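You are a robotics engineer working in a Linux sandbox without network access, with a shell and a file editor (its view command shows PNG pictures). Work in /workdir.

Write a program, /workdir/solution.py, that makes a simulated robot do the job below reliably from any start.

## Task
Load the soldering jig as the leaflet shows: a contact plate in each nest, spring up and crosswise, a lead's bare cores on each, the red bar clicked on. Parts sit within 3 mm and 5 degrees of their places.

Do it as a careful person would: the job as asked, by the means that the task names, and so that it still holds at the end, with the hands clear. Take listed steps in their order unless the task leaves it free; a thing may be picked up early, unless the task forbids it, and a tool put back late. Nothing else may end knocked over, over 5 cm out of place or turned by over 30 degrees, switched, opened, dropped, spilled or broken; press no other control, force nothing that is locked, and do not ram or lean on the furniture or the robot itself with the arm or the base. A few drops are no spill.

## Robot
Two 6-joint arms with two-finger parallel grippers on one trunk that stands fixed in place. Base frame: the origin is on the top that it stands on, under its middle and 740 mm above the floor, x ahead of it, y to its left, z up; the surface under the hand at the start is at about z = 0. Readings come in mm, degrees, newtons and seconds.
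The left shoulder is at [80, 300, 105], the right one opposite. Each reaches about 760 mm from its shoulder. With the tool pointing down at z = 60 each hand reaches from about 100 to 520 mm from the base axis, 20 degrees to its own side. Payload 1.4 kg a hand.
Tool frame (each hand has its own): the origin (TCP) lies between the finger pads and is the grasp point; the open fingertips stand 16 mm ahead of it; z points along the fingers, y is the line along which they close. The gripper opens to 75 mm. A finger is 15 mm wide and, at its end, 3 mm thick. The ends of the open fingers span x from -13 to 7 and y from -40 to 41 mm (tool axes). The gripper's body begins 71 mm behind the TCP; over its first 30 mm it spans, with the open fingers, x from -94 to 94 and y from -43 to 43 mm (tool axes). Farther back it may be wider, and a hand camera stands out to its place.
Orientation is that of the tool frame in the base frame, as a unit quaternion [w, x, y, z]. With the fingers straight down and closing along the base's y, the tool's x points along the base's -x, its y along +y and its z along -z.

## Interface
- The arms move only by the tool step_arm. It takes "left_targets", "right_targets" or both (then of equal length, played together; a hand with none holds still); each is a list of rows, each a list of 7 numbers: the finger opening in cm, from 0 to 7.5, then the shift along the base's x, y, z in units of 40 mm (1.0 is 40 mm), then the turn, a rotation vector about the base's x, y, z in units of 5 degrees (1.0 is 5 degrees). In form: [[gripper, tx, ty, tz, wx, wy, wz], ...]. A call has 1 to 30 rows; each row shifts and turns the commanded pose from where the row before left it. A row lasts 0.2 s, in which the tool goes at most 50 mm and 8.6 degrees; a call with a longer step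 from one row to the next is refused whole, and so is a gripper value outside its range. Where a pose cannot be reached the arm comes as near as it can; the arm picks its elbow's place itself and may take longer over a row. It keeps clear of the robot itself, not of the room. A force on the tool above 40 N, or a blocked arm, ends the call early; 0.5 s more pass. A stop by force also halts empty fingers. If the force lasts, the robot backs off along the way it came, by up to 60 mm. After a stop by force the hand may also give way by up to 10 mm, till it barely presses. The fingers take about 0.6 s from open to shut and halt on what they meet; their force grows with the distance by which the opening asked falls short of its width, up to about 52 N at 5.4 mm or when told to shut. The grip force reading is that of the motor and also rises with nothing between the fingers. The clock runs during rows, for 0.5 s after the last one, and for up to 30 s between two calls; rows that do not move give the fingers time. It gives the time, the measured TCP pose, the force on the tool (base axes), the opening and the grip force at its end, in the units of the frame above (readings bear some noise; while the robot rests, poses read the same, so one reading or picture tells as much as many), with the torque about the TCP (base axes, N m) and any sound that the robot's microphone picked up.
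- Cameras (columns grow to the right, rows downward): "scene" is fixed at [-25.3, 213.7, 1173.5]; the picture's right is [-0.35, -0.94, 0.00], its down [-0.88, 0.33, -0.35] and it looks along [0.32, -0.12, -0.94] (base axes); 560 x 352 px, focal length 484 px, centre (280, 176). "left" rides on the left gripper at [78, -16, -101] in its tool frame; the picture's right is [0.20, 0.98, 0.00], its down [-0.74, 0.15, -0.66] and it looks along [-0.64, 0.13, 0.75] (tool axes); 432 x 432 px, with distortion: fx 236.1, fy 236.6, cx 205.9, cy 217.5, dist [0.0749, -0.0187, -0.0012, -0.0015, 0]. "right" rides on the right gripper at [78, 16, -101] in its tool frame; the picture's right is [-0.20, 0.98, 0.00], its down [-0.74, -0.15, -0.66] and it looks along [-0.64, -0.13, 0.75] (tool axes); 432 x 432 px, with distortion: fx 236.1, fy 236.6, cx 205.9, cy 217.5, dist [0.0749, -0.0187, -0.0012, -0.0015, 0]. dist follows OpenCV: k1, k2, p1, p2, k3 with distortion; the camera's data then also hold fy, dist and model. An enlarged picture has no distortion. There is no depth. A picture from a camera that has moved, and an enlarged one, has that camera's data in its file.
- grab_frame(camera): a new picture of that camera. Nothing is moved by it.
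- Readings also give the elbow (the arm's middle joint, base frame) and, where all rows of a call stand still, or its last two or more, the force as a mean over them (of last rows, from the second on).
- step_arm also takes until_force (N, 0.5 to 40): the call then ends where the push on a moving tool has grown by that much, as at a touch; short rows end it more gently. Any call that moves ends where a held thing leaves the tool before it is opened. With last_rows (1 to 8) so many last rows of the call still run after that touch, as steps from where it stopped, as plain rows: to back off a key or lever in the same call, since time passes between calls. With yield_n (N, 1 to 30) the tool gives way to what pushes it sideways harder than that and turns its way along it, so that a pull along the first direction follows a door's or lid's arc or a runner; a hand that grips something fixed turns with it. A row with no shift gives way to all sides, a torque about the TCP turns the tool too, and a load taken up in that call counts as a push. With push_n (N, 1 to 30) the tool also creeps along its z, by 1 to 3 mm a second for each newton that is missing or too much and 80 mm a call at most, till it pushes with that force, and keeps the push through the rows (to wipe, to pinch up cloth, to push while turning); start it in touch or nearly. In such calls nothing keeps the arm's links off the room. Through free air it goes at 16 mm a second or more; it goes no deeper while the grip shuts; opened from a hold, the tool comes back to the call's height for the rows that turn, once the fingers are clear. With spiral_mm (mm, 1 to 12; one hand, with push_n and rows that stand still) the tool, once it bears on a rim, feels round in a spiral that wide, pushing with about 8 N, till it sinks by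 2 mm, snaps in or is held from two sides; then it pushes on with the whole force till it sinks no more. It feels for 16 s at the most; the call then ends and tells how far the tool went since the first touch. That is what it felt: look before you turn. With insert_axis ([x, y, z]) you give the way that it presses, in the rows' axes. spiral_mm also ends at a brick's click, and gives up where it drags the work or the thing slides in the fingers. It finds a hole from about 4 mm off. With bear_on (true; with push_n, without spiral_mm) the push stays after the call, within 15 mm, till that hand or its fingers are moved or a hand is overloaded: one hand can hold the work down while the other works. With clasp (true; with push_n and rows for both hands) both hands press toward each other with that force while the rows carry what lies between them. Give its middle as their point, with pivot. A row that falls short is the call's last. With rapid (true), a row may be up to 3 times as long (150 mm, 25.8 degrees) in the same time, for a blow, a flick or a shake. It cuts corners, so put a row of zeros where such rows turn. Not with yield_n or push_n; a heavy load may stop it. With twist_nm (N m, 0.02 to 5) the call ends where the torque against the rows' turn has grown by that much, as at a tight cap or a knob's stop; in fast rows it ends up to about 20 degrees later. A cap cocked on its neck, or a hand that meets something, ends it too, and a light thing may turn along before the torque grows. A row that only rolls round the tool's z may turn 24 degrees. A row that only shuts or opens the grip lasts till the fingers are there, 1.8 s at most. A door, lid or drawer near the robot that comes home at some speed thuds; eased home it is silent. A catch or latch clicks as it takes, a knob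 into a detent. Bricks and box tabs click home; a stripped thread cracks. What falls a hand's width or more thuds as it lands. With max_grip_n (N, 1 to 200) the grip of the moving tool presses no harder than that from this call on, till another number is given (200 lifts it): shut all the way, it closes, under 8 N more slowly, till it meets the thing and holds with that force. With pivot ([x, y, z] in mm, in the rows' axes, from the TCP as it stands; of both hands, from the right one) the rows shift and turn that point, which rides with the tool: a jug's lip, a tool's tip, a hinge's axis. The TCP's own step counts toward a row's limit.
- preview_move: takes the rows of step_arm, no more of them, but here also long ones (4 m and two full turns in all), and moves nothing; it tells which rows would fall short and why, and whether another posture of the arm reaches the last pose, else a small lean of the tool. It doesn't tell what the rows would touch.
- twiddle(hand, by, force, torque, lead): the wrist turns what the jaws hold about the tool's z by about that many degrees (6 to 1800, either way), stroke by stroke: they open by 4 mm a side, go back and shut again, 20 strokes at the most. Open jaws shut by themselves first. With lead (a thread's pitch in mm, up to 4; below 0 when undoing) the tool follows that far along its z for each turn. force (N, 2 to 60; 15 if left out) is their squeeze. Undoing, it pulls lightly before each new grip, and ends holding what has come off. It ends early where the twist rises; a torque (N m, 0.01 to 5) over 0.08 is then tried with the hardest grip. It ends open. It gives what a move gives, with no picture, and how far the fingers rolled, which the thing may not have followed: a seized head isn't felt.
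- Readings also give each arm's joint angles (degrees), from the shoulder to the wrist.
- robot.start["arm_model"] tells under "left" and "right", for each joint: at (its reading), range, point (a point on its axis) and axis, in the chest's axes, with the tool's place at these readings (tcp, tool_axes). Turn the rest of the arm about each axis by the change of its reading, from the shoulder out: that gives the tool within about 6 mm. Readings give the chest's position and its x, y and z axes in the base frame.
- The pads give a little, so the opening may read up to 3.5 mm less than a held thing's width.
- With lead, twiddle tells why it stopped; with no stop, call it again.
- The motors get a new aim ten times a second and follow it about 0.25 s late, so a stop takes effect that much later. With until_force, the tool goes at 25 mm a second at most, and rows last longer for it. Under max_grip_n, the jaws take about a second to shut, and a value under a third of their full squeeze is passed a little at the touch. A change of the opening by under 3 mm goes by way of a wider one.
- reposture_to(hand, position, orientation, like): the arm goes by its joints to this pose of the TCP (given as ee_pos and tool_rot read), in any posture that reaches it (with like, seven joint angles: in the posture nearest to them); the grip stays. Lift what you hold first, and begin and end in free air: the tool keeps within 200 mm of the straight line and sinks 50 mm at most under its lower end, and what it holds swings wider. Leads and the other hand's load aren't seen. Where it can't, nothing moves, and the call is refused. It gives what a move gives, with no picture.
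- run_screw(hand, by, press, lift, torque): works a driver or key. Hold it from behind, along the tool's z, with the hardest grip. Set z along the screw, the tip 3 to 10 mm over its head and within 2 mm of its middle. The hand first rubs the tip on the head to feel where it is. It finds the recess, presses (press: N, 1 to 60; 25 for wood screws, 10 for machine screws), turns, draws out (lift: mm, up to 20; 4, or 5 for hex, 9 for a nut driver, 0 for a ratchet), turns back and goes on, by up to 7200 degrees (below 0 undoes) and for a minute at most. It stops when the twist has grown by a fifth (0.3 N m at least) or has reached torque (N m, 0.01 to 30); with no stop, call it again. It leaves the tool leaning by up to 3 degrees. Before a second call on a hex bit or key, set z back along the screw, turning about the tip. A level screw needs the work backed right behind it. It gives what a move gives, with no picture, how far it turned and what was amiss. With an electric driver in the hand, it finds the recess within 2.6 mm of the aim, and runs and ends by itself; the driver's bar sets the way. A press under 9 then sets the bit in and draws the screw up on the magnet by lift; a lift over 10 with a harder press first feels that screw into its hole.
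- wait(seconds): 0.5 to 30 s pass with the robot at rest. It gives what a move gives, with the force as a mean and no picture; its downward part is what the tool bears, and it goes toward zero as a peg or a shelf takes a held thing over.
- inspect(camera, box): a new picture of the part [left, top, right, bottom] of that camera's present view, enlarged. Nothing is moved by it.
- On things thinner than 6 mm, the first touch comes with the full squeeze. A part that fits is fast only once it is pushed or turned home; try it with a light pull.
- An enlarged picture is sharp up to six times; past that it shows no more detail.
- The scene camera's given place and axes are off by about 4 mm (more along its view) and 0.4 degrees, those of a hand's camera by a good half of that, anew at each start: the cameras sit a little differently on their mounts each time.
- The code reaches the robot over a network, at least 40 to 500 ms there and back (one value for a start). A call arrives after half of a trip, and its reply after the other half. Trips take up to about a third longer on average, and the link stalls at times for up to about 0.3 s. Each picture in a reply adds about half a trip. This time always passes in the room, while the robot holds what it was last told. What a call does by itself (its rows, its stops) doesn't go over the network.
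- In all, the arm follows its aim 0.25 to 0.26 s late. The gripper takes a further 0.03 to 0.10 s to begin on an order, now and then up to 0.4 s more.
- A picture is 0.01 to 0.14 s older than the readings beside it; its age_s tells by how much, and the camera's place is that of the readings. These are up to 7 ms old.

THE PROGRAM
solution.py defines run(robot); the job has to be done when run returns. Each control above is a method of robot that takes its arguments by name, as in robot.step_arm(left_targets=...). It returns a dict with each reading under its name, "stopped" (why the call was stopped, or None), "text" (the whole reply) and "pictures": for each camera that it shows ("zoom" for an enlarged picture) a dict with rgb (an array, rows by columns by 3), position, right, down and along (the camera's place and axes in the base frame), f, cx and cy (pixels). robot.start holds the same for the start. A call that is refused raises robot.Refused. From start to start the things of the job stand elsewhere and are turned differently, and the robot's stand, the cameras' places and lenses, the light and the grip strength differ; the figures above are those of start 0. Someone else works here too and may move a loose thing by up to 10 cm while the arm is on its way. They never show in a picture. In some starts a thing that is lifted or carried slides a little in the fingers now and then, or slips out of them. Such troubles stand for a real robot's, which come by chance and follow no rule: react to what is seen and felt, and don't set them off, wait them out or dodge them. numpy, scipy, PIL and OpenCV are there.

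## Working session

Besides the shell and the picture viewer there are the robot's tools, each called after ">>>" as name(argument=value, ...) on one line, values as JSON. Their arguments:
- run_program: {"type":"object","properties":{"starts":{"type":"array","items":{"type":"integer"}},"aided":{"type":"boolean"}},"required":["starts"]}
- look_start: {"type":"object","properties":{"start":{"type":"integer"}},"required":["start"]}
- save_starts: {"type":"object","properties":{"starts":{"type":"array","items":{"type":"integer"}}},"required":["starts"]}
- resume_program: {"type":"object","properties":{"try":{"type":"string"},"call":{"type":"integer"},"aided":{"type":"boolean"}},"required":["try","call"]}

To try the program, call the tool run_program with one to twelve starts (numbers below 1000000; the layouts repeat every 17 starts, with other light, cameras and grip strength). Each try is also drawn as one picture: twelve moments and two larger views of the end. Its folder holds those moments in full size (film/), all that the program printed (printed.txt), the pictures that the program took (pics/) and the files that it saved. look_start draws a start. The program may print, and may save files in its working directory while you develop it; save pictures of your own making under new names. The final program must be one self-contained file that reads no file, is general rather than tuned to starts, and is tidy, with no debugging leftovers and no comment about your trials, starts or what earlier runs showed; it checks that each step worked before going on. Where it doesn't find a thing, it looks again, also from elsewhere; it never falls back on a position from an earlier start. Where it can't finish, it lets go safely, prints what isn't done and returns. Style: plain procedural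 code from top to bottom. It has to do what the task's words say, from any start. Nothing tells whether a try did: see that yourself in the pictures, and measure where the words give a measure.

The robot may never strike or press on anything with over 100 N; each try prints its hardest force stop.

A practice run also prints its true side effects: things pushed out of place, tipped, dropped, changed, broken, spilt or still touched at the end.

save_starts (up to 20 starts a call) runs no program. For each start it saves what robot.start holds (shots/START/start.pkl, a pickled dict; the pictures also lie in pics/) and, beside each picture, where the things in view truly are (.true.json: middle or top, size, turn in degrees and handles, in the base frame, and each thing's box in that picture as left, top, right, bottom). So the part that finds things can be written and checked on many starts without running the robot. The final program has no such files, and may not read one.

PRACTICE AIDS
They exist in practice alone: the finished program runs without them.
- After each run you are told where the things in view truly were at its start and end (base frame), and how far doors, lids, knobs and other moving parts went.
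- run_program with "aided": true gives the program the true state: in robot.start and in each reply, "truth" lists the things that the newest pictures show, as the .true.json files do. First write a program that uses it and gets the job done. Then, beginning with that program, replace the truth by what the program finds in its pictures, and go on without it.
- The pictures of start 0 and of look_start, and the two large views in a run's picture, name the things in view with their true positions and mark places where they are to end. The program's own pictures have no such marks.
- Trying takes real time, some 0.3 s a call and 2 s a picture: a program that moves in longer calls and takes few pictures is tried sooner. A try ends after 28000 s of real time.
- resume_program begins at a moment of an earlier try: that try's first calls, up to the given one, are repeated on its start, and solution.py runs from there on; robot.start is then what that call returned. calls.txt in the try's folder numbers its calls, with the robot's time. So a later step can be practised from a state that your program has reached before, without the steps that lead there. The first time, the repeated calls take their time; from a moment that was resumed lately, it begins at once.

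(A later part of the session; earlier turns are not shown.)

```bash
cd /workdir && cat src/p8_kinds.py
```

```text
# ---------------------------------------------------------------------------------------------
# The three kinds of parts: how they look from above, how to hold them and where they belong

def cloud(*boxes):
    """Points all through some boxes, each given by two corners."""
    return np.vstack([np.stack(np.meshgrid(*[np.linspace(a, b, int((b - a) / 4) + 2)
                                             for a, b in zip(*box)]), -1).reshape(-1, 3) for box in boxes])


def grasp(tips, yaw, pitch, opening, widths, focus, effort=0.0):
    """A grasp in the part's frame. The fingers reach down to tips and shut to a width within
    widths; the camera watches focus."""
    hand = hand_pose((0, 0, 0), yaw, pitch)
    shift = tips - carry(hand, [(0.5, 0, TIP_Z - 4)])[0]
    shift[2] = tips[2] - carry(hand, finger_points(0))[:, 2].min()
    return SimpleNamespace(hand=pose(shift) @ hand, opening=opening, widths=widths, focus=focus,
                           effort=effort + (pitch / 25) ** 2)


def shot(focus, viewpoints, zoom, yaws=range(0, 360, 15), pitches=(-15, 0, 15, 30)):
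    """How to photograph a part: a picture for each viewpoint, where focus then is in the tool frame."""
    return SimpleNamespace(focus=np.array(focus, float), viewpoints=np.array(viewpoints, float), zoom=zoom,
                           hands=np.array([hand_pose((0, 0, 0), *way) for way in itertools.product(yaws, pitches)]))


# Of a kind: points fill it, hull are its lowest points, lying is its pose on a table, search and
# check are the shots of it loose and placed, way_in leads it to a place in the jig's axes, and
# limits are the least and the most by which it may differ from that place.
PITCHES = (-30, -20, -10, 0, 10, 20, 28, 35)
PLATE = SimpleNamespace(
    name="plate", count=5, shape=plate_shape, locate=locate_plate, middle=np.array([0, 0, 1.5]),
    template=lambda x, y: np.select([np.hypot(x, y) < 11.5, abs(np.hypot(x, y) - 19) < 3], [1, -1]),
    yaws=[0], points=np.vstack([cloud(CROSSBAR, ((-8, -8, 0), (8, 8, 3))), ring((0, 0, 3), 13, 16, ANY)[:, :3]]),
    hull=np.vstack([ring((0, 0, 0), DISC_RADIUS, 12, ANY)[:, :3], CROSSBAR]),
    lying=np.eye(4), sway=(3, 3, 3), zoom=4, keys=[(0, 0, 0)],
    search=shot((0, 0, 1.5), [(15, 0, 70)], 4), check=shot((0, 0, 1.5), [(15, 0, 70)], 4),
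    grasps=[grasp((SPRING_X, 0, 5.8), yaw, pitch, opening, (0.3, 3), (0, 0, 5), effort)
            for yaw in (-90, 90) for pitch in PITCHES for opening, effort in ((12, 0), (7, 2))],
    places=pose([(NEST_X, lane, NEST_FLOOR) for lane in LANES], (0, 0, 180)),
    way_in=[(0, 0, 8), (0, 0, -2.5)],
    limits=[(-2.8, -2.8, -3, -1.6, -1.6, -3), (2.8, 2.8, 2.7, 1.6, 1.6, 3)])
LEAD = SimpleNamespace(
    name="lead", count=5, shape=lead_shape, locate=locate_lead, middle=np.array([82.0, 0, 0]),
    template=lambda x, y: (x < 86) * np.select([y < 2.5, abs(y - 9) < 2], [1, -1]), yaws=range(0, 180, 3),
    points=cloud(((-38, -10, 0), (-16, 10, 2)), ((-16, -4, 0), (4, 4, 5)), ((4, -2, 0), (208, 2, 3))),
    hull=np.array([(-38, -11, -2), (-38, 11, -2), (0, 0, -6.5), (208, -5, -1), (208, 5, -1)]
                  + [(x, 0, -3) for x in range(10, 200, 10)]),
    lying=pose((0, 0, 6.5), (0, 1.2, 0)), sway=(0.2, 0.8, 1), zoom=2, keys=[(0, 0, 0), (136, 0, 0)],
    search=shot((82, 0, 0), [(-15, 0, 110), (45, 0, 110)], 1),
    check=shot((0, 0, 0), [(8, 0, 62)], 3.5, (-105, -90, -75, 75, 90, 105), (15, 25)),
    grasps=[grasp((x, 0, -5.3), yaw, pitch, opening, (3.5, 7.5), (focus, 0, 0), effort)
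            for x, yaw, focus, opening, effort in ((56, 0, 16, 16, 0), (46, 0, 10, 16, 0.5), (65, 0, 20, 12, 2.5),
                                                   (112, 180, 150, 16, 2), (100, 180, 140, 12, 4))
            for pitch in PITCHES],
    places=pose([(-92.8, lane, 27.5) for lane in LANES]),
    way_in=[(-1.7, 0, 13), (-1.7, 0, 5.5), (3, 0, 5), (2.5, 0, -2)],
    limits=[(-0.7, -2.5, -3, -4, -2, -1.5), (4, 2.5, 3, 4, 2, 1.5)])
BAR = SimpleNamespace(
    name="bar", count=1, shape=bar_shape, locate=locate_bar, middle=np.array([0, 0, 12.0]),
    template=lambda x, y: np.select([(x < 146) & (y < 10), (x < 156) & (y < 22)], [1, -1]),
    yaws=range(0, 180, 3), points=cloud(BEAM, HANDLE),
    hull=np.array([(x, y, 0) for x in np.linspace(-146, 146, 30) for y in (-11, 11)]),
    lying=np.eye(4), sway=(1, 0.7, 1), zoom=2, keys=[(-POST_Y, 0, 0), (POST_Y, 0, 0)],
    search=shot((0, 0, 12), [(-15, 0, 120), (45, 0, 120)], 1),
    grasps=[grasp((0, 0, 12.5), yaw, pitch, 28, (11, 19), (focus, 0, 15), abs(pitch) / 15)
            for yaw, focus in ((0, -40), (180, 40)) for pitch in PITCHES],
    places=pose((POST_X, 0, POST_TOP), [(0, 0, -90), (0, 0, 90)]),
    way_in=[(0, 0, 23), (0, -3, 16), (0, 3, 14), (0, 0, 8), (0, 0, -1)],
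    limits=[(-3, -5, -4, -2, -4, -2), (3, 5, 4, 2, 4, 2)])
KINDS = [PLATE, LEAD, BAR]


# ---------------------------------------------------------------------------------------------
# Planning

def backed_off(hand, distance):
    """Hand poses drawn back as steeply upward as the plane of the pads allows."""
    closing = hand[..., :3, 1]
    return pose(distance * unit((0, 0, 1) - closing * closing[..., 2:] + 1e-9)) @ hand


def effort_of(arm, hands, opening, room):
    """How awkward it is to open or shut the fingers at these hand poses; infinite if it can't be done."""
    effort = np.full(len(hands), np.inf)
    wrists = carry(inverse(arm.base) @ hands, [(-44, 0, -166)])[:, 0] - arm.points[0]
    near = np.flatnonzero((np.hypot(wrists[:, 0], wrists[:, 1]) < 540) & (tilt_of(hands) > 125))
    if len(near):
        q, usable = solve(arm, hands[near])
        above, free = solve(arm, backed_off(hands[near], HOVER), q, rounds=4)
        fingers = carry(hands[near], finger_points(opening))
        gap = body_clearance(arm, q, room)[1]
        usable &= free & (gap > 3) & (height_over(room.fixed, fingers) > -6)
        effort[near] = np.where(usable, (
            12 / np.maximum(np.minimum(spare(arm, q), spare(arm, above)), 1)
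            + (55 - above[:, 2]).clip(0) / 6 + (q[:, 2] - 135).clip(0) / 3 + (15 - gap).clip(0) / 4
            + (-height_over(room.loose, fingers)).clip(0) / 2
            + (-2 - height_over(room.close, fingers)).clip(0, 10) / 5), np.inf)
    return effort


def efforts(job, grasps, poses, room):
    """Effort by arm, grasp and pose of the part. It counts if a comb hides the part on the way to it."""
    def effort(arm, way):
        eyes = (backed_off(poses @ way.hand, HOVER) @ arm.camera)[:, None, :3, 3]
        hidden = behind_comb(carry(poses, way.focus + ring((0, 0, -2), 10, 8, ANY)[:, :3]), eyes).mean(1)
        return effort_of(arm, poses @ way.hand, way.opening, room) + way.effort + 12 * hidden

    return np.array([[effort(arm, way) for way in grasps] for arm in job.arms])


def free_spots(job, kind, lying, room, count):
    """Poses in which a part could be laid down, lying so, clear of everything."""
    draws = RANDOM.uniform((-260, -640, 0, 0, 0, -180), (140, 640, 0, 0, 0, 180), (20000, 6))
    draws[::2, 1] = RANDOM.normal(job.arms[0].base[1, 3], 130, 10000)
    draws[:, 2] = BASE_TOP * (kind is PLATE) * (np.abs(draws[:, :2]) < np.subtract(BASE_HALF, 20)).all(1)
    spots = pose(draws[:, :3], draws[:, 3:]) @ pose(-kind.middle * (1, 1, 0)) @ lying
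    points = carry(spots, kind.hull)
    cells = map_cells(points)
    clear = (widened(room.everything, 16)[cells] == draws[:, 2:3]) & ~job.unseen[cells]
    inside = (points[..., 1] > TABLE_EDGE + 30) & (carry(inverse(job.arms[0].base), points)[..., 0] > 125)
    return spots[(clear & inside).all(1)][:count]


def plan(job, thing, goals, grasps, lying, direct=True):
    """The next move that brings a part toward one of the goals: arm, grasp, target, and the goal's
    number if the target is one. Where no grasp serves both ends, the target is a spot between."""
    room = obstacles(job, thing)
    taking = efforts(job, grasps, thing.pose[None], room)
    if np.isinf(taking.min()) or not len(goals):
        return None
    taking += RANDOM.uniform(0, 2 * thing.failures, taking.shape)
    placing = efforts(job, grasps, goals, room) + (tilt_of(goals) / 25) ** 2
    total, targets = taking + placing + (0 if direct else np.inf), goals
    if not total.min() < 14:
        spots = free_spots(job, thing.kind, lying, room, 600)
        laying, onward = efforts(job, grasps, spots, room), placing.min(2, keepdims=True)
        for _ in range(3):
            by_spot = laying + (laying + onward).min((0, 1)) + 5
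            onward = np.minimum(onward, by_spot.min(2, keepdims=True, initial=np.inf))
        total, targets = np.concatenate([total, taking + by_spot], 2), np.concatenate([goals, spots])
    if np.isinf(total.min()):
        return None
    arm, way, target = np.unravel_index(total.argmin(), total.shape)
    return SimpleNamespace(arm=job.arms[arm], grasp=grasps[way], target=targets[target],
                           goal=target if target < len(goals) else None, effort=total.min())


def plan_righting(job, thing):
    """A move that takes a tipped plate by its rim and sets it down where it falls upright."""
    T, room = thing.pose, obstacles(job, thing)
    hinge = unit(np.cross(T[:3, 2], (0, 0, 1)) + 1e-9)
    heading = np.degrees(np.arctan2(hinge[1], hinge[0]))
    middle = carry(T, [PLATE.middle])[0]
    grasps = [SimpleNamespace(hand=inverse(T) @ hand_pose(middle, heading + side, pitch) @ pose((0, 0, 5 - TIP_Z)),
                              opening=38, widths=(22, 30), focus=PLATE.middle, effort=(pitch / 45) ** 2)
              for side in (-90, 90) for pitch in (-40, -33, -20, 0, 20, 33, 39, 44)]
    attitudes = [pose(turn=hinge * (tilt_of(T) - tilt)) @ pose(-middle) @ T
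                 for tilt in (tilt_of(T), 0, 25, 45, 56, 64)]
    lying, *leaning = [raised(A, -carry(A, PLATE.hull)[:, 2].min()) for A in attitudes]
    goals = np.concatenate([free_spots(job, PLATE, A, room, 200) for A in leaning])
    shoulders = np.array([carry(arm.base, arm.points[:1]) for arm in job.arms])
    handy = (abs(np.linalg.norm(goals[:, :3, 3] - shoulders, axis=-1) - 320) < 90).any(0)
    move = plan(job, thing, goals[handy], grasps, lying)
    if move:
        move.goal = None
    return move


def plan_move(job, thing, places, direct):
    """The next move for a part. A lead that has rolled is taken from straight above and turned
    back, in several moves if that is farther than the hand can lean."""
    kind, grasps = thing.kind, thing.kind.grasps
    if kind is LEAD:
        roll = roll_of(thing.pose)
        grasps = [SimpleNamespace(**{**vars(way), "hand": pose(turn=(-roll, 0, 0)) @ way.hand}) for way in grasps]
        for turn in (35, 20, 0):
            left = roll - np.clip(roll, -turn, turn)
            move = plan(job, thing, rolled(places, left), grasps, rolled(kind.lying, roll), direct)
            if move or abs(roll) < 5:
                return move
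        return None
    move = plan(job, thing, places, grasps, kind.lying, direct)
    return plan_righting(job, thing) if kind is PLATE and (not move or tilt_of(thing.pose) > 50) else move
```

```bash
cd /workdir && cat src/pa_main.py
```

```text
# ---------------------------------------------------------------------------------------------
# The job

def parts_of(job, kind, placed):
    return [thing for thing in job.things if thing.kind is kind and (thing.place is not None) == placed]


def empty_places(job, kind):
    taken = [thing.place for thing in parts_of(job, kind, True)]
    return [place for place in range(len(kind.places)) if place not in taken]


def bring(job, thing, direct):
    """Move a part, in several moves if need be, to an empty place; if not direct, only out of the
    way. Returns whether that worked."""
    kind, empty = thing.kind, empty_places(job, thing.kind)
    for _ in range(8):
        checkpoint(job)
        move = plan_move(job, thing, kind.places[empty], direct)
        if move is None:
            return False
        note("plan", thing.kind.name, move.arm.side, move.goal, move.effort, move.target[:3, 3], "tilt %.0f" % tilt_of(move.target), difference(move.grasp.hand, pose(turn=(0, 180, 0))), move.grasp.opening)
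        arm, exact = move.arm, move.goal is not None
        if thing.seen_by is not arm and not examine(job, thing, [arm]):
            return False
        take_turn(job, arm)
        job.sounds.clear()
        seen = pick_up(job, arm, thing, move.grasp) and put_down(job, arm, move.target, exact)
        if arm.held:
            let_go(job, arm)
        if exact and (job.sounds or seen and np.linalg.norm(thing.pose[:3, 3] - move.target[:3, 3]) < 6):
            thing.place = empty[move.goal]
            if kind is BAR or confirm(job, thing):
                return True
            seen = thing.seen_by is not None
        elif seen and not direct:
            return True
        thing.failures += exact or not seen
        if not seen and not examine(job, thing, [arm]):
            return False
    return False


def in_the_way(job, kind):
    """The parts that lie where one of some kind is still to go: those of other kinds, if any."""
    wanted = KDTree(carry(kind.places[empty_places(job, kind)], kind.points).reshape(-1, 3)[:, :2])
    later = KINDS[KINDS.index(kind) + 1:]
    things = [thing for thing in job.things if (thing.place is None or thing.kind in later)
              and wanted.query(carry(thing.pose, thing.kind.points)[:, :2])[0].min() < 6]
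    return [thing for thing in things if thing.kind is not kind] or things


def load(job, kind):
    """Bring all parts of one kind to their places. Returns whether that worked."""
    surveys, lost = 0, False
    for _ in range(50):
        placed, loose = parts_of(job, kind, True), parts_of(job, kind, False)
        if len(placed) == kind.count:
            return True
        if not loose or lost and len(placed + loose) < kind.count:
            if surveys == 5:
                return False
            spot_parts(job, survey(job, RANDOM.uniform(-1, 1)))
            surveys, lost = surveys + 1, False
            continue
        blocking = in_the_way(job, kind)
        thing = max(blocking or loose, key=lambda thing: thing.score + (bool(blocking) and not thing.seen_by))
        thing.place = None
        if not (bring(job, thing, thing.kind is kind and len(blocking) < 2) if thing.seen_by
                else examine(job, thing, job.arms)):
            job.things, lost = [other for other in job.things if other is not thing], True
    return False


def load_jig(job):
    """Load the jig, going back wherever a step has not held. Returns what is not done, or None."""
    for _ in range(5):
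        for kind in (PLATE, LEAD):
            if not load(job, kind):
                return f"not every {kind.name} is in its place, and the bar is not on"
        note("LOADED")
        checkpoint(job)
        if not all([confirm(job, thing, 1.4) for thing in parts_of(job, PLATE, True) + parts_of(job, LEAD, True)]):
            continue
        if not load(job, BAR):
            return "the bar is not on"
        bar = parts_of(job, BAR, True)[0]
        if not is_clicked(job.sounds):
            press_bar(job, bar.seen_by)
        take_readings(bar.seen_by, bar.seen_by.robot.wait(seconds=2))
        note("CLICKED", job.sounds)
        if is_clicked(job.sounds):
            return None
        # A lead whose grommet rides on the rail lifts the bar. It is the one farthest back.
        bar.place = min(parts_of(job, LEAD, True), key=lambda lead: lead.pose[0, 3]).place = None
    return "the bar has not clicked on"


def run(robot):
    job = new_job(robot)
    try:
        if not set_up(job):
            print("Not done: the jig was not found, so nothing is loaded.")
            return
        spot_parts(job, survey(job) + job.views)
        undone = load_jig(job)
    except robot.Refused as refusal:
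        undone = f"the jig is not fully loaded, as a move was refused ({refusal})"
    for arm in job.arms:
        if arm.held:
            let_go(job, arm)
        park(job, arm)
    print(f"Not done: {undone}." if undone else "The jig is loaded and the bar has clicked on.")
```

```bash
cd /workdir && cat src/p1_base.py src/p5_move.py
```

```text
"""Load the soldering jig: five contact plates, five leads, then the red clamp bar.

Lengths are in mm, angles in degrees, poses are 4 x 4 matrices. All places are given in the
jig's frame: the origin on the table under its middle, x toward the nests, z up. The hand
cameras measure everything against the jig, which also corrects the arms' own readings.
"""
import itertools
import re
from types import SimpleNamespace

import cv2
import numpy as np
from scipy import fft
from scipy.ndimage import gaussian_filter1d
from scipy.spatial import KDTree
from scipy.spatial.transform import Rotation

# The jig.
BASE_HALF, BASE_TOP = (142.5, 155.0), 12.0
LANES = (-100.0, -50.0, 0.0, 50.0, 100.0)
NEST_X, NEST_RADIUS, NEST_TOP, NEST_FLOOR = 118.3, 17.3, 26.1, 22.0
COMB_X, COMB_TOP = (42.7, -83.8), 36.3
RAIL_X, RAIL_TOP = -100.8, 25.3
POST_X, POST_Y, POST_TOP, PIN_TOP = 21.8, 134.1, 31.7, 50.0

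# The hand. A finger's sections are: z, its two ends in x, its thickness (tool frame).
TIP_Z, WIDE_OPEN = 16.0, 75.0
FINGER = np.array([(16, -4.8, 5.9, 2.6), (0, -18.5, 7.7, 4), (-15, -28, 8.8, 6),
                   (-36, -42, 10.3, 13.2), (-62, -60, 12, 24)])
TUCKED = np.array([0.0, -3, 105, 70, 90, 0])                 # joints with the hand drawn in
FRICTION = np.array([0.32, 0.84, 0.54, 0.30, 0.31, 0.30])   # how far each joint trails its aim
PICTURE = 432
HOVER = 28.0                                                # the hand's height for a last look

# The part of the table that is mapped, and the size of a map's cell.
MAP_RANGE, CELL = ((-440, 400), (-760, 760)), 2.0
TABLE_EDGE, BOARD_TOP = -685.0, 18.0

RANDOM = np.random.default_rng(0)


# ---------------------------------------------------------------------------------------------
# Geometry

def pose(shift=(0, 0, 0), turn=(0, 0, 0)):
    """Pose, or array of poses, from a shift and a rotation vector."""
    shift, turn = np.broadcast_arrays(np.asarray(shift, float), np.asarray(turn, float))
    result = np.zeros(shift.shape[:-1] + (4, 4))
    rotation = Rotation.from_rotvec(np.radians(turn).reshape(-1, 3)).as_matrix()
    result[..., :3, :3] = rotation.reshape(shift.shape[:-1] + (3, 3))
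    result[..., :3, 3] = shift
    result[..., 3, 3] = 1
    return result


def frame(axes, origin):
    """Pose from its three axes and its origin."""
    result = pose(origin)
    result[:3, :3] = Rotation.from_matrix(np.transpose(axes)).as_matrix()
    return result


def inverse(T):
    return np.linalg.inv(T)


def carry(T, points):
    """Points of a pose's own frame in the outer frame."""
    return np.asarray(points, float) @ np.swapaxes(T[..., :3, :3], -1, -2) + T[..., None, :3, 3]


def difference(T, start):
    """Shift and rotation vector, in outer axes, that lead from start to T."""
    rotation = T[..., :3, :3] @ np.swapaxes(start[..., :3, :3], -1, -2)
    turn = Rotation.from_matrix(rotation.reshape(-1, 3, 3)).as_rotvec(degrees=True)
    shift = T[..., :3, 3] - start[..., :3, 3]
    return np.concatenate([shift, turn.reshape(shift.shape)], -1)


def nudged(T, change):
    """The pose shifted, and turned about its own origin, in outer axes."""
    change = np.asarray(change, float)
    result = pose(turn=change[..., 3:]) @ T
    result[..., :3, 3] = T[..., :3, 3] + change[..., :3]
    return result


def raised(T, height):
    return pose((0, 0, height)) @ T


def unit(vector):
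    return vector / np.linalg.norm(vector, axis=-1, keepdims=True)


def yaw_of(T):
    return np.degrees(np.arctan2(T[..., 1, 0], T[..., 0, 0]))


def tilt_of(T):
    return np.degrees(np.arccos(np.clip(T[..., 2, 2], -1, 1)))


def roll_of(T):
    return np.degrees(np.arctan2(T[..., 2, 1], T[..., 2, 2]))


def rolled(T, angle):
    """The pose turned about its own x axis."""
    return T @ pose(turn=np.multiply.outer(angle, (1, 0, 0)))


def wrapped(angle):
    return (angle + 180) % 360 - 180


def hand_pose(point, yaw=0.0, pitch=0.0):
    """Tool pose, fingers down. Its camera looks along yaw; pitch leans the fingers that way."""
    return pose(point, (0, 0, yaw)) @ pose(turn=(0, 180 - pitch, 0))


# ---------------------------------------------------------------------------------------------
# The arms

# What makes the true pose differ from the readings, and how large each part may be:
# the arm's place beside the jig, joint offsets, the hand's seat, sag, and play in the joints.
ERROR_SIZE = np.array([14, 10, 4, 0.3, 0.6, 2.5] + [0.01, 0.7, 1.0, 2.5, 1.5, 3.5]
                      + [1.5, 1.5, 1.5, 0.25, 0.25, 0.5] + [0.01, 0.3, 0.4, 0.5, 0.5, 0.01]
                      + [0.04, 0.03, 0.03, 0.03, 0.04, 0.04])
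ERROR_MEAN = np.array([0, 0, 0, 0, -0.4] + [0.0] * 19 + [0.07, 0, 0, 0.02, 0.03, 0.02])


def new_arm(robot, side, sounds):
    """Everything known about one arm: its chain of joints, its state and its corrections."""
    start = robot.start
    model = start["arm_model"][side]
    joints = [i for i, axis in enumerate(model["axis"]) if any(axis)]
    chest = frame(start["chest axes"], start["chest position"])
    axes = unit(np.array(model["axis"])[joints]) @ chest[:3, :3].T
    points = carry(chest, np.array(model["point"])[joints])
    screws = np.zeros((6, 4, 4))
    screws[:, :3, :3] = np.cross(np.eye(3), axes[:, None])
    screws[:, :3, 3] = np.cross(points, axes)
    zero = np.array(model["at"])[joints]
    arm = SimpleNamespace(
        robot=robot, side=side, outward=1 if side == "left" else -1, joints=joints, axes=axes,
        points=points, screws=screws, zero=zero, limits=np.array(model["range"])[joints].T,
        tool=chest @ frame(model["tool_axes"], model["tcp"]), base=pose((-350, 0, 0)),
        fix=np.eye(4), errors=ERROR_MEAN.copy(), doubt=np.eye(len(ERROR_SIZE)), sightings=[],
        q=zero, slack=np.zeros(6), trim=np.zeros(6), settlings=0,
        opening=WIDE_OPEN, held=None, sounds=sounds)
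    take_readings(arm, start)
    arm.aim, arm.aim_q = arm.read, arm.q
    lens = start["pictures"][side]
    arm.lens, arm.mount = lens, inverse(arm.read) @ camera_pose(lens)
    arm.camera = arm.mount
    return arm


def camera_pose(picture):
    return frame([picture["right"], picture["down"], picture["along"]], picture["position"])


def chain(arm, q):
    """Tool pose in the robot's frame as the motors see it, with the joints' axes and places."""
    angles = np.radians(q - arm.zero)[..., None, None]
    T = np.broadcast_to(np.eye(4), np.shape(q)[:-1] + (4, 4))
    axes, points = [], []
    for j, screw in enumerate(arm.screws):
        axes.append(T[..., :3, :3] @ arm.axes[j])
        points.append(T[..., :3, :3] @ arm.points[j] + T[..., :3, 3])
        angle = angles[..., j, :, :]
        T = T @ (np.eye(4) + np.sin(angle) * screw + (1 - np.cos(angle)) * (screw @ screw))
    return T @ arm.tool, np.stack(axes, -2), np.stack(points, -2)


def true_chain(arm, q, slack=0.0, errors=None):
    """Like chain, but where the tool truly is, in the jig's frame."""
    errors = arm.errors if errors is None else errors
    place, offset, seat, sag, play = np.split(errors, 5, -1)
    T, axes, points = chain(arm, q)
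    hand = T[..., :3, 3] - 44 * T[..., :3, 0] - 100 * T[..., :3, 2]
    load = np.zeros(np.shape(q))
    for mass, beyond in ((points[..., 2, :], 2), (points[..., 3, :], 3), (hand, 5)):
        lever = np.cross(mass[..., None, :] - points, (0, 0, -1))
        load[..., :beyond] += (lever * axes).sum(-1)[..., :beyond] / 300
    T, axes, points = chain(arm, q + offset + sag * load + play * slack)
    base = arm.fix @ arm.base @ pose(place[..., :3], place[..., 3:])
    return (base @ T @ pose(seat[..., :3], seat[..., 3:]),
            axes @ np.swapaxes(base[..., :3, :3], -1, -2), carry(base, points))


def tool_pose(arm):
    return true_chain(arm, arm.q, arm.slack)[0]


def solve(arm, target, q=None, model=true_chain, rounds=9):
    """Joint angles for tool poses, and whether each pose is in reach with room to spare."""
    if q is None:
        local = inverse(arm.base) @ target
        wrist = carry(local, [(-44, 0, -166)])[..., 0, :] - arm.points[0]
        bearing = np.degrees(np.arctan2(wrist[..., 1], wrist[..., 0]))
        roll = wrapped(np.degrees(np.arctan2(-local[..., 0, 1], local[..., 1, 1])) - bearing)
        q = np.tile([0.0, 20, 85, 65, 90, 0], target.shape[:-2] + (1,))
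        q[..., 0], q[..., 5] = bearing * np.sign(arm.axes[0, 2]), roll * np.sign(arm.axes[5, 2])
    for _ in range(rounds):
        T, axes, points = model(arm, q)
        miss = difference(target, T)
        motion = np.concatenate([np.radians(np.cross(axes, T[..., None, :3, 3] - points)), axes], -1)
        normal = motion @ np.swapaxes(motion, -1, -2) + 1e-4 * np.eye(6)
        step = np.linalg.solve(normal, motion @ miss[..., None])[..., 0]
        q = q + step / np.maximum(1, np.abs(step).max(-1, keepdims=True) / 25)
    return q, (np.abs(miss).max(-1) < 0.5) & (spare(arm, q) > 2.5)


def spare(arm, q):
    """How far the joints are from the nearest end of their ranges."""
    return np.minimum(q - arm.limits[0], arm.limits[1] - q).min(-1)


def take_readings(arm, reply):
    w, x, y, z = reply[arm.side + "_tool_rot"]
    arm.read = pose(reply[arm.side + "_ee_pos"],
                    Rotation.from_quat([x, y, z, w]).as_rotvec(degrees=True))
    coarse = np.array(reply[arm.side + "_joint angles"])[arm.joints]
    q = solve(arm, arm.read, coarse, chain, 2)[0]
    arm.slack = np.clip(arm.slack - (q - arm.q) / 0.2, -1, 1)
    arm.q, arm.width = q, reply[arm.side + "_width"]
    arm.force = np.array(reply[arm.side + "_force"])
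    listen(arm, reply)


def listen(arm, reply):
    arm.sounds += re.findall("snap|pop", str(reply.get("heard")))


def send(arm, path, opening=None, **options):
    """Command a list of joint vectors, one a row or more. Returns the reply and whether all ran."""
    arm.opening = arm.opening if opening is None else opening
    aims, last = [], arm.aim_q
    for q in path:
        between = chain(arm, np.linspace(last, q, 9))[0]
        steps = difference(between[1:], between[:-1])
        size = np.maximum(np.linalg.norm(steps[:, :3], axis=1) / 42,
                          np.linalg.norm(steps[:, 3:], axis=1) / 7.6).max() * 8
        aims += list(np.linspace(last, q, int(size) + 2)[1:])
        last = q
    for first in range(0, len(aims), 30):
        poses = np.concatenate([[arm.aim], chain(arm, np.array(aims[first:first + 30]))[0]])
        steps = difference(poses[1:], poses[:-1]) / (40, 40, 40, 5, 5, 5)
        rows = [[float(arm.opening) / 10] + step.tolist() for step in steps]
        reply = arm.robot.step_arm(**{arm.side + "_targets": rows}, **options)
        take_readings(arm, reply)
        if reply["stopped"] or any("out of reach" in key for key in reply):
            arm.aim, arm.aim_q, arm.trim = arm.read, arm.q, np.zeros(6)
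            return reply, False
        arm.aim, arm.aim_q = poses[-1], aims[first:first + 30][-1]
    return reply, True


def tremor(q, rows=8, size=1.6):
    """A dying tremor about q. It shakes the joints free of their friction, so they settle on q."""
    swing = FRICTION * (1, 1, -1, 1, 1, 1) * RANDOM.choice((-1, 1))
    return [q + swing * (-1) ** k * part for k, part in enumerate(np.linspace(size, 0.6, rows))] + [q]


def leading(arm, path):
    """Aims that run ahead of a path of joint vectors by what the joints trail."""
    steps = np.diff([arm.q] + list(path), axis=0)
    return list(path + FRICTION * np.tanh(steps / 0.15) + arm.trim)


def glide(arm, target, step=15.0, settle=True, opening=None):
    """Move the tool along a straight line. Returns whether it got there."""
    here = tool_pose(arm)
    change = difference(target, here)
    count = int(max(np.linalg.norm(change[:3]) / step, np.linalg.norm(change[3:]) / 6)) + 1
    line = nudged(here, np.linspace(0, 1, count + 1)[1:, None] * change)
    path = solve(arm, line, np.tile(arm.q, (count, 1)))[0]
    if spare(arm, path).min() < 0.5:
        return False
    aims = leading(arm, path) + (tremor(path[-1] + arm.trim) if settle else [])
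    done = send(arm, aims, opening)[1]
    if done and settle:
        arm.trim = np.clip(arm.trim + (path[-1] - arm.q) / min(1.5 + arm.settlings, 4), -1.5, 1.5)
        arm.settlings += 1
    return done


def set_fingers(arm, opening, **options):
    """Open or shut the fingers where the hand stands."""
    return send(arm, [arm.aim_q] * (2 + int(abs(opening - arm.width) / 25)), opening, **options)[0]


# ---------------------------------------------------------------------------------------------
# Keeping clear

BODY = np.array([(x, y, z) for y in (-50, -25, 0, 25, 50) for z in (-71, -101)
                 for x in np.linspace(-94, 8, 6)]
                + [(x, y, z) for y in (-37, -12, 12, 37)
                   for x, z in ((94, -87), (62, -115), (110, -105), (35, -120))])


def map_points(height, cell=CELL):
    """The points of a level map of the table, rows along x and columns along y."""
    x, y = np.meshgrid(*[np.arange(low, high, cell) for low, high in MAP_RANGE], indexing="ij")
    return np.stack([x, y, np.full(x.shape, float(height))], -1).astype(np.float32)


def map_cells(points):
    """Row and column of the map's cells under some points."""
    return tuple(np.clip(np.rint((points[..., k] - low) / CELL), 0, (high - low) / CELL - 1).astype(int)
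                 for k, (low, high) in enumerate(MAP_RANGE))


def widened(heights, margin):
    size = 2 * int(round(margin / CELL)) + 1
    return cv2.dilate(heights, cv2.getStructuringElement(cv2.MORPH_ELLIPSE, (size, size)))


def fixed_heights(arms):
    """Height map of the jig and of what must be left alone: leaflet, stock, walls and robot."""
    x, y, heights = map_points(0).transpose(2, 0, 1)
    parts = [((abs(x) < BASE_HALF[0]) & (abs(y) < BASE_HALF[1]), BASE_TOP),
             ((abs(x - RAIL_X) < 3) & (abs(y) < 119), RAIL_TOP),
             (np.hypot(x - POST_X, abs(y) - POST_Y) < 10, POST_TOP),
             (np.hypot(x - POST_X, abs(y) - POST_Y) < 4, PIN_TOP),
             ((x > 160) & (abs(y) < 215), np.minimum(10 + 2 * (x - 160), 275)),
             (x > 215, 90), ((x > 345) | (y > 685), 2000)]
    parts += [((abs(x - comb) < 6) & (abs(y) < 119), COMB_TOP) for comb in COMB_X]
    parts += [(np.hypot(x - NEST_X, y - lane) < NEST_RADIUS, NEST_TOP) for lane in LANES]
    for point, radius, top in [((20, 0, 0), 55, 2000)] + [(arm.points[0], 60, 130) for arm in arms]:
        place = carry(arms[0].base, [point])[0]
        parts.append((np.hypot(x - place[0], y - place[1]) < radius, top))
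    for inside, top in parts:
        heights = np.maximum(heights, inside * top)
    return heights.astype(np.float32)


def loose_heights(job, without=None):
    """Height map of the boards and of the parts that lie about."""
    heights = np.zeros_like(job.fixed)
    for thing in job.things:
        if thing is not without:
            points = carry(thing.pose, thing.kind.points)
            np.maximum.at(heights, map_cells(points), points[:, 2])
    return np.maximum(widened(heights, 3), job.boards)


def obstacles(job, without=None):
    """The height maps against which the fingers, the hand's body and the arm are checked."""
    loose = loose_heights(job, without)
    everything = np.maximum(job.fixed, loose)
    return SimpleNamespace(fixed=job.fixed, loose=loose, everything=everything,
                           close=widened(everything, 4), near=widened(everything, 12), far=job.far)


def finger_points(opening):
    levels = np.array([16, 12, 8, 4, 0, -7, -15, -25, -36, -48, -60])
    back, front, thick = [np.interp(-levels, -FINGER[:, 0], column) for column in FINGER.T[1:]]
    return np.array([(x, side * (opening / 2 + y), z) for z, x0, x1, t in zip(levels, back, front, thick)
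                     for x in np.linspace(x0, x1, 4) for y in (0, t) for side in (-1, 1)])


def height_over(heights, points):
    """The least height of the points, along their last axis, over a height map."""
    return (points[..., 2] - heights[map_cells(points)]).min(-1)


def body_clearance(arm, q, room):
    """Tool poses for joint angles, and the room left under the hand's body and the wrist."""
    T, _, joints = true_chain(arm, q)
    wrist = np.concatenate([joints[..., 3:5, :], carry(T, [(-44, 0, -130)])], -2)
    body = carry(T, BODY)
    shoulder = np.linalg.norm((body - joints[..., :1, :])[..., :2], axis=-1).min(-1)
    return T, np.minimum.reduce([height_over(room.near, body), height_over(room.far, wrist) - 40, shoulder - 72])


def clearance(arm, q, room):
    """The room left under the whole hand and what it holds."""
    T, gap = body_clearance(arm, q, room)
    points = finger_points(arm.opening)[::3]
    if arm.held:
        points = np.vstack([points, carry(arm.grip, arm.held.kind.hull)])
    return np.minimum(gap, height_over(room.near, carry(T, points)))


def travel(job, arm, goal):
    """Go to joint angles by the lowest of several arched routes that stays clear."""
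    room = obstacles(job, arm.held)
    arches = [(0, 0), (0, 4), (0, 8), (0.25, 6), (0, 14), (0.5, 10), (0.3, 20), (1, 8), (1, 22)]
    routes = np.array([[arm.q] + [q + (TUCKED - q) * (0, fold, fold, fold, fold, 0) - (0, lift, 0, 0, 0, 0)
                                  for q in (arm.q, goal)] + [goal] for fold, lift in arches])
    dense = np.concatenate([np.linspace(routes[:, k], routes[:, k + 1], count, axis=1)
                            for k, count in enumerate((8, 30, 8))], 1)
    gaps, places = clearance(arm, dense, room), true_chain(arm, dense)[0][..., :3, 3]
    wanted = np.minimum.reduce([np.full(gaps.shape, 25.0)] + [
        gaps[:, [end]] + 0.25 * np.linalg.norm(places - places[:, [end]], axis=-1) for end in (0, -1)])
    best = np.argmax(np.minimum((gaps - wanted).min(1), -2))
    route = list(routes[best, 1:]) if best else [goal]
    arm.fix, arm.trim, arm.settlings = np.eye(4), np.array([0, -0.2, 0, 0, 0, 0]), 0
    return send(arm, leading(arm, route) + [goal])[1]


def park(job, arm):
    """Draw the hand in and turn the arm outward, clear of the work."""
    outward = 50 * arm.outward * np.sign(arm.axes[0, 2])
    goal = TUCKED + (outward, 0, 0, 0, 0, 0)
    if np.abs(arm.q - goal).max() > 5:
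        travel(job, arm, goal)


def take_turn(job, arm):
    """Make way for one arm: only one is over the work at a time."""
    for other in job.arms:
        if other is not arm:
            park(job, other)
```

```bash
cd /workdir && cat dev/lg.py dev/rec.py dev/build.py dev/t_job.py; ls runs | tail; python3 dev/lg.py 023_start40 'plan|at grasp|!|sight|examine' | tail -90
```

```text
# lg.py run regex [from_call [to_call]] : compact log lines
import sys,re
lo=int(sys.argv[3]) if len(sys.argv)>3 else 0; hi=int(sys.argv[4]) if len(sys.argv)>4 else 1e9
for l in open(f'/workdir/runs/{sys.argv[1]}/log.txt'):
    w=l.split()
    if w and w[0].isdigit() and lo<=int(w[0])<=hi and re.search(sys.argv[2],l):
        l=re.sub(r'\s+',' ',l).replace('[ ','[').replace(' ]',']').replace('-0. ','0 ').replace('. ',' ').replace('.]',']').replace('share ','').replace('.0,',',').replace('.0]',']').replace('moved ','m').replace('examine','ex').replace('confirm','cf')
        print(l[:int(sys.argv[5]) if len(sys.argv)>5 else 190])
import pickle, time, traceback, copy, os
np.set_printoptions(precision=1, suppress=True, linewidth=170)
REC=None; LIMIT=1900
class Rec:
    def __init__(s, robot):
        global REC; REC=s
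        s._r=robot; s.start=robot.start; s.Refused=robot.Refused; s.n=0; s.truth={}; s.t=robot.start.get('t',0); s.views=[]; s.shown=[]; s.reply=robot.start; s.note(robot.start); s.file=open('log.txt','w')
    def note(s,r):
        for t in r.get('truth') or []: s.truth[(t['name'],tuple(t['centre']))]=t
    def __getattr__(s,n):
        def f(**k):
            if s.t>LIMIT: raise TimeoutError('dev limit')
            r=getattr(s._r,n)(**k); s.n+=1; s.note(r); s.t=r.get('t',s.t); s.reply=r
            if n!='inspect':
                odd=[l for l in r['text'].split('\n') if any(w in l for w in ('leant','out of reach','thud','sound','click','heard'))]
                if r['stopped'] or odd or r.get('heard'): note('   !',r['stopped'],odd,r.get('heard'))
            return r
        return f
def slim(v):
    v=SimpleNamespace(**vars(v)); v.maps={}; v.arm=v.arm.side; v.rgb=cv2.imencode('.jpg',v.rgb,[1,96])[1]; v.free=cv2.imencode('.png',v.free)[1]; return v
def note(what,*a):
    if what in('examine','sight','confirm'):
        th,r,V=a; REC.shown.append((REC.n,what,th.kind.name,th.pose,r.pose,r.share,[slim(v) for v in V]))
        a=(th.kind.name,'#%d'%(len(REC.shown)-1),'at',r.pose[:3,3],'yaw %.0f tilt %.0f'%(yaw_of(r.pose),tilt_of(r.pose)),'moved',difference(r.pose,th.pose),'share %.2f/%d'%(r.share,r.edges))
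        if what=='confirm' or th.kind is not PLATE: a+=(true_of(th.kind,r.pose,V[0].arm),)
    print(REC.n,'%.0f'%REC.t,what,*['%.2f'%x if isinstance(x,float) else x for x in a],file=REC.file,flush=True)
def true_of(kind,T,arm):
    L=[t for t in REC.reply.get('truth') or [] if {'plate':'contact','lead':'stripped','bar':'clamp bar'}[kind.name] in t['name']]
    if not L: return ''
    c=carry(inverse(arm.base)@T,[{'plate':(0,0,7),'lead':(81.3,0,0),'bar':(0,0,14)}[kind.name]])[0]
    t=min(L,key=lambda t:np.linalg.norm(c-t['centre'])); return 'TRUE %s y%s t%s'%(t['centre'],t['yaw'],t['tilt'])
def checkpoint(job):
    j=copy.copy(job); j.views=[]; j.arms=[copy.copy(a) for a in job.arms]; j.things=[copy.copy(t) for t in job.things]
    for a in j.arms: a.robot=None; a.sightings=[]; a.lens={k:v for k,v in a.lens.items() if k!='rgb'}; a.held=None; a.grasp=None
    for t in j.things: t.kind=t.kind.name; t.seen_by=t.seen_by and t.seen_by.side
    import gzip; pickle.dump(j,gzip.open('cp%d.pkl'%REC.n,'wb',1)); note('checkpoint')
def restore(robot,path):
    import gzip; job=pickle.load(gzip.open(path)); robot.n=int(path.split('cp')[-1][:-4])
    for a in job.arms: a.robot=robot; a.sounds=job.sounds
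    for t in job.things: t.kind=globals()[t.kind.upper()]; t.seen_by={a.side:a for a in job.arms}.get(t.seen_by)
    return job
def finish():
    pickle.dump(REC.shown,open('shown.pkl','wb')); pickle.dump(REC.views,open('views.pkl','wb'))
_spot=spot_parts
def spot_parts(job,views):
    _spot(job,views); REC.views.append([slim(v) for v in views])
    note('spotted',*['%s%s%.2f'%(t.kind.name[0],carry(t.pose,[t.kind.middle])[0].round().astype(int),t.score) for t in job.things if t.place is None])
_align=align
def align(arm):
    r=_align(arm); note('    align',carry(r.pose,[tool_pose(arm)[:3,3]])[0]-tool_pose(arm)[:3,3],difference(r.pose,np.eye(4))[3:].round(2).tolist(),'%.2f/%d'%(r.share,r.edges)); return r
import sys,glob
src=''.join(open(f).read() for f in sorted(glob.glob('/workdir/src/p*.py')))
open('/workdir/dev/sol.py','w').write(src)
if len(sys.argv)>1 and sys.argv[1]=='final': open('/workdir/solution.py','w').write(src)
elif len(sys.argv)>1: open('/workdir/solution.py','w').write(src+'\n'+open('/workdir/dev/rec.py').read()+'\n'+open(f'/workdir/dev/{sys.argv[2]}.py').read())
_run=run
def run(robot):
    robot=Rec(robot)
    try:
        if robot.t>1:
            job=restore(robot,open('/workdir/tmp/resume.txt').read().strip()); print(load_jig(job))
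            for a in job.arms: park(job,a)
        else: _run(robot)
    except Exception: note(traceback.format_exc()); print(traceback.format_exc())
    finish()
022_start37
022_start38
022_start40
022_start41
022_start44
022_start47
022_start49
023_start3
023_start34
023_start40
592 1303 ex plate #88 at [5.9 -214 8.1] yaw 11 tilt 146 m[-0.7 0.3 0.4 -0.2 0.3 0.1] 0.46/111 
594 1313 ex plate #89 at [-35.2 -22.1 11.3] yaw 104 tilt 0 m[2.8 -0.1 0.8 -0.1 -0.4 104.3] 0.63/119 
594 1313 plan plate right 0 1.64 [118.3 50 22] tilt 0 [-3 1.6 22.6 -7.9 -7.9 -89.8] 12 
596 1327 sight plate #90 at [-34.7 -21.6 11.7] yaw 104 tilt 0 m[0.5 0.5 0.4 -0.2 0.5 -0] 0.56/121 
597 1330 at grasp [0.5 -0.2 4] [-0.7 -0.5 2.4] 
598 1332 at grasp [0.9 0.2 3.8] [-1.6 0 3.7] 
599 1335 at grasp [0.8 -0.3 3.6] [0 -0.7 5.6] 
602 1338 sight plate #91 at [-31.2 -19.5 35.5] yaw 104 tilt 1 m[1.7 -0.3 0.2 -0.1 0.8 0.2] 0.58/74 
605 1341 sight plate #92 at [117.3 54.3 58.1] yaw 179 tilt 1 m[0 0.2 -0.1 0.3 0.9 -0.6] 0.56/75 
614 1355 sight plate #93 at [118.5 50.9 22.3] yaw -180 tilt 1 m[-0.1 -0.3 0.2 0.4 0 0] 0.49/76 
618 1358 sight plate #94 at [118.6 50.3 22.3] yaw -180 tilt 0 m[0.1 -0.6 0 -0.5 0.2 0.1] 0.54/122 
624 1371 ex plate #96 at [-9.4 -687.2 44.2] yaw -9 tilt 90 m[18.6 -11.2 17.7 -127.6 -0.3 -126.5] 0.16/114 
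626 1379 ex plate #97 at [-20.3 -670.7 34.2] yaw -67 tilt 40 m[7.7 5.3 7.7 34.2 25.1 -68.6] 0.29/117 
629 1392 ex plate #98 at [-165.4 282.3 -2.8] yaw 73 tilt 117 m[2.6 -9.7 -5.3 -92.3 -76.6 34.9] 0.17/112 
631 1400 ex plate #99 at [-165.5 283 -1.6] yaw 73 tilt 116 m[2.5 -9 -4.1 -91.7 -76.9 34.9] 0.16/112 
680 1474 ex plate #100 at [5.3 -212.7 6.7] yaw 11 tilt 147 m[1.3 1.3 4.2 167.8 17.1 -49.4] 0.52/98 
680 1474 plan plate right None 15.54 [-25.9 -8.5 22] tilt 147 [-6 0.2 -7.7 -172.2 2.5 50.9] 38 
682 1489 sight plate #101 at [7.1 -215.1 6.9] yaw 12 tilt 147 m[1.9 -2.4 0.3 0.8 0.4 -0.2] 0.52/113 
683 1492 at grasp [-0.5 -1.8 6.3] [1.2 0.6 5.8] 
684 1494 at grasp [-0.6 -1.7 5.9] [-0.2 1.8 7.8] 
685 1497 at grasp [-0.6 -1.7 5.8] [0.4 1.9 8.9] 
688 1501 ex plate #102 at [4.9 -216.2 6.3] yaw 12 tilt 147 m[-2.2 -1 -0.6 0.3 0 0.5] 0.52/89 
688 1501 plan plate right None 15.29 [-44.2 -33.5 22.3] tilt 147 [-6 -0.1 -7.7 172.4 0.9 -51.2] 38 
690 1513 sight plate #103 at [7.4 -214.3 6.6] yaw 12 tilt 147 m[2.6 1.9 0.2 -0.3 -0.1 -0.2] 0.52/113 
691 1517 at grasp [-1.9 0.3 6.1] [-0.5 -0.1 4] 
692 1519 at grasp [-1.9 -0.1 5.8] [-1.7 -0.6 5.1] 
693 1522 at grasp [-1.6 0.1 5.6] [-2.1 0.7 7.9] 
696 1526 ex plate #104 at [5.1 -212.1 7.3] yaw 11 tilt 147 m[-2.3 2.2 0.8 -0.9 -0.3 -0] 0.49/98 
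696 1526 plan plate right None 16.79 [-18.4 63.7 22] tilt 147 [-8.8 0.3 -5.1 -160.4 2.4 79.9] 38 
698 1544 sight plate #105 at [7.8 -214.5 8.9] yaw 12 tilt 147 m[2.7 -2.4 1.5 1 0.5 0.3] 0.57/117 
699 1547 at grasp [-0.3 -2.4 6.2] [-2.9 0.8 5.4] 
700 1550 at grasp [-0.2 -2.7 5.8] [-3.6 -0.4 10.4] 
701 1552 at grasp [-0.3 -2.6 5.7] [-5.3 1.3 10.5] 
704 1556 ex plate #106 at [4.6 -216.7 6.4] yaw 12 tilt 147 m[-3.2 -2.2 -2.5 0 -0.1 0] 0.51/89 
704 1556 plan plate right None 14.90 [-85.6 -377.7 10.3] tilt 147 [-6 0 -7.7 172.4 0.5 -51.4] 38 
706 1572 sight plate #107 at [7.3 -214.2 6.6] yaw 12 tilt 147 m[2.7 2.5 0.2 -0.1 -0.1 -0.2] 0.53/113 
707 1575 at grasp [-2.3 -0.7 6.1] [-0.8 0.4 4.5] 
708 1578 at grasp [-2.2 -1.4 5.7] [-1.9 1 6.2] 
709 1581 at grasp [-2.3 -0.9 5.5] [-2.1 0.7 7.9] 
712 1584 ex plate #108 at [5.5 -215.7 6.5] yaw 12 tilt 147 m[-1.8 -1.5 0 0.1 0.2 0.1] 0.54/100 
712 1584 plan plate right None 19.16 [-29.1 73.4 22.3] tilt 147 [-6 0 -7.7 172.4 0.6 -51.4] 38 
714 1598 sight plate #109 at [7.1 -214.6 6.6] yaw 12 tilt 147 m[1.7 1 0.1 -0.2 -0.2 -0.3] 0.54/113 
715 1601 at grasp [-1.8 -0.4 6] [0.5 0.6 4.5] 
716 1604 at grasp [-1.8 -0.6 5.7] [-0.3 -0.4 7] 
717 1607 at grasp [-1.7 -0.4 5.5] [-2.8 1.3 8.8] 
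720 1609 ex plate #110 at [5.9 -214 7.8] yaw 11 tilt 146 m[-1.3 0.6 1.1 -0.4 0.6 -0.2] 0.49/111 
720 1609 plan plate right None 19.09 [-29.2 127.3 22] tilt 146 [-8.9 0.1 -5 -160.3 0.7 81.3] 38 
722 1623 sight plate #111 at [7.7 -214.6 9.1] yaw 12 tilt 147 m[1.8 -0.6 1.4 0.4 -0.4 0.6] 0.56/117 
723 1626 at grasp [0.4 -2 5.3] [-1.7 0.5 4.8] 
724 1629 at grasp [0.2 -1.5 5] [-3.4 0.8 9.5] 
725 1631 at grasp [0.1 -1.2 4.8] [-3 0.5 12.1] 
728 1635 ex plate #112 at [5.5 -212.4 6.9] yaw 11 tilt 147 m[-2.2 2.2 -2.2 -0.8 -0.4 -0.4] 0.55/99 
728 1635 plan plate right None 23.95 [5.4 -61.1 22] tilt 147 [-8.8 0.2 -5.1 -160.4 2 80.2] 38 
730 1650 sight plate #113 at [7.9 -214.6 9.1] yaw 12 tilt 147 m[2.4 -2.2 2.2 0.6 0.3 0.2] 0.56/117 
731 1653 at grasp [0.5 -2.7 5.4] [-1.5 0.6 6] 
732 1656 at grasp [0.4 -2.1 5.1] [-4.6 0.4 7.9] 
733 1658 at grasp [0.3 -2.1 5] [-3.8 0.9 12.5] 
736 1662 ex plate #114 at [5.5 -212.6 7] yaw 12 tilt 147 m[-2.4 2 -2 -0.4 0 -0.2] 0.55/100 
736 1662 plan plate right None 21.76 [-23.5 55.7 22.1] tilt 147 [-8.8 0.2 -5.1 -160.5 1.4 80.6] 38 
738 1676 sight plate #115 at [7.9 -214 8.9] yaw 13 tilt 147 m[2.4 -1.4 1.9 0.7 0.1 0.6] 0.57/117 
739 1679 at grasp [0.6 -2.5 5.4] [-3.4 0.2 6.4] 
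740 1682 at grasp [0.7 -2 5.2] [-4 1.3 10] 
741 1684 at grasp [0.4 -1.7 5.2] [-5.5 1.3 10.8] 
744 1688 ex plate #116 at [5.2 -216.4 6.1] yaw 12 tilt 147 m[-2.8 -2.4 -2.8 -0.2 -0.3 -0.4] 0.50/99 
746 1700 ex plate #117 at [-153.3 347.4 -1] yaw 114 tilt 96 m[8.7 1.4 -3.5 90.7 64.8 -88.3] 0.18/107 
748 1709 ex plate #118 at [-153.2 338 4.2] yaw 166 tilt 23 m[8.8 -8 1.7 -19.1 26.6 160.7] 0.20/117 
751 1725 ex plate #119 at [-31.9 -671.5 32.6] yaw -77 tilt 39 m[-1.9 4.5 6.1 32.2 27.3 -76] 0.29/117 
753 1734 ex plate #120 at [-54.8 -684.4 26.4] yaw 16 tilt 44 m[-24.8 -8.4 -0.1 43.6 -7.4 20.3] 0.40/110 
753 1734 plan plate right None 6.23 [-97.4 -579.3 9.4] tilt 45 [3.8 10.2 2.8 -77.8 -54.1 -88] 38 
755 1748 sight plate #121 at [-66.3 -691.2 22.5] yaw -12 tilt 36 m[-11.5 -6.7 -3.9 -7 12.2 -29.1] 0.21/116 
757 1750 ex plate #122 at [-60.4 -678.3 31.2] yaw -101 tilt 43 m[-5.6 6.2 4.8 -1.4 82.1 -86.6] 0.30/117 
759 1757 ex plate #123 at [-60.3 -679 28.9] yaw 110 tilt 40 m[-5.5 5.5 2.5 -2.6 -57 62.5] 0.27/117 
809 1830 ex plate #124 at [5.4 -212.6 6.6] yaw 11 tilt 147 m[1.4 1.4 4.1 167.9 16.8 -49.3] 0.54/98 
809 1830 plan plate right None 14.55 [-54.8 -403.2 10] tilt 147 [-6 0.2 -7.7 -172.2 2.6 50.7] 38 
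811 1850 sight plate #125 at [6.9 -214.5 7.1] yaw 11 tilt 147 m[1.5 -1.9 0.4 0.7 0.6 -0.1] 0.52/113 
812 1853 at grasp [-0.9 -2.5 5.7] [0.3 1.6 4.3] 
813 1856 at grasp [-0.9 -2 5.5] [-0.1 1.3 6.6] 
814 1859 at grasp [-0.9 -2 5.3] [-1.7 2.2 8.8] 
817 1863 ex plate #126 at [4.6 -216.2 6.5] yaw 13 tilt 147 m[-2.2 -1.7 -0.6 0.5 -0.3 0.8] 0.51/89 
817 1863 plan plate right None 16.02 [-4.6 71.4 22.3] tilt 147 [-6 0 -7.7 172.5 0.7 -50.9] 38 
819 1874 sight plate #127 at [7 -214.4 6.6] yaw 12 tilt 147 m[2.3 1.8 0.1 -0.4 0.3 -0.6] 0.54/113 
820 1876 ! stopped in row 4 (right hand): the force on the tool passed its limit at 40 N (the readings are from after the stop); the commanded pose is now the measured one [] None 
820 1876 at grasp [-2.3 0.1 6.7] [0.2 0.2 2.1] 
821 1879 at grasp [-2.4 0.6 6.3] [0.1 0.7 4.3] 
822 1881 at grasp [-2.2 0.2 6] [-0.2 -0.2 5.8] 
825 1884 ex plate #128 at [5.3 -214 7.1] yaw 12 tilt 146 m[-1.6 0.4 0.6 0 0.4 0.1] 0.47/111 
825 1884 plan plate right None 15.24 [-109 -382 10.1] tilt 146 [-6.1 0 -7.7 -172.3 0.1 52.1] 38 
827 1894 sight plate #129 at [7.5 -214.9 7] yaw 12 tilt 147 m[2.1 -0.9 -0.1 0.1 -0.6 -0.1] 0.52/113 
828 1898 at grasp [-1 -1.2 5.8] [0.5 1.2 4.4] 
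829 1900 at grasp [-0.9 -1 5.6] [-0.6 0.3 6.6] 
```

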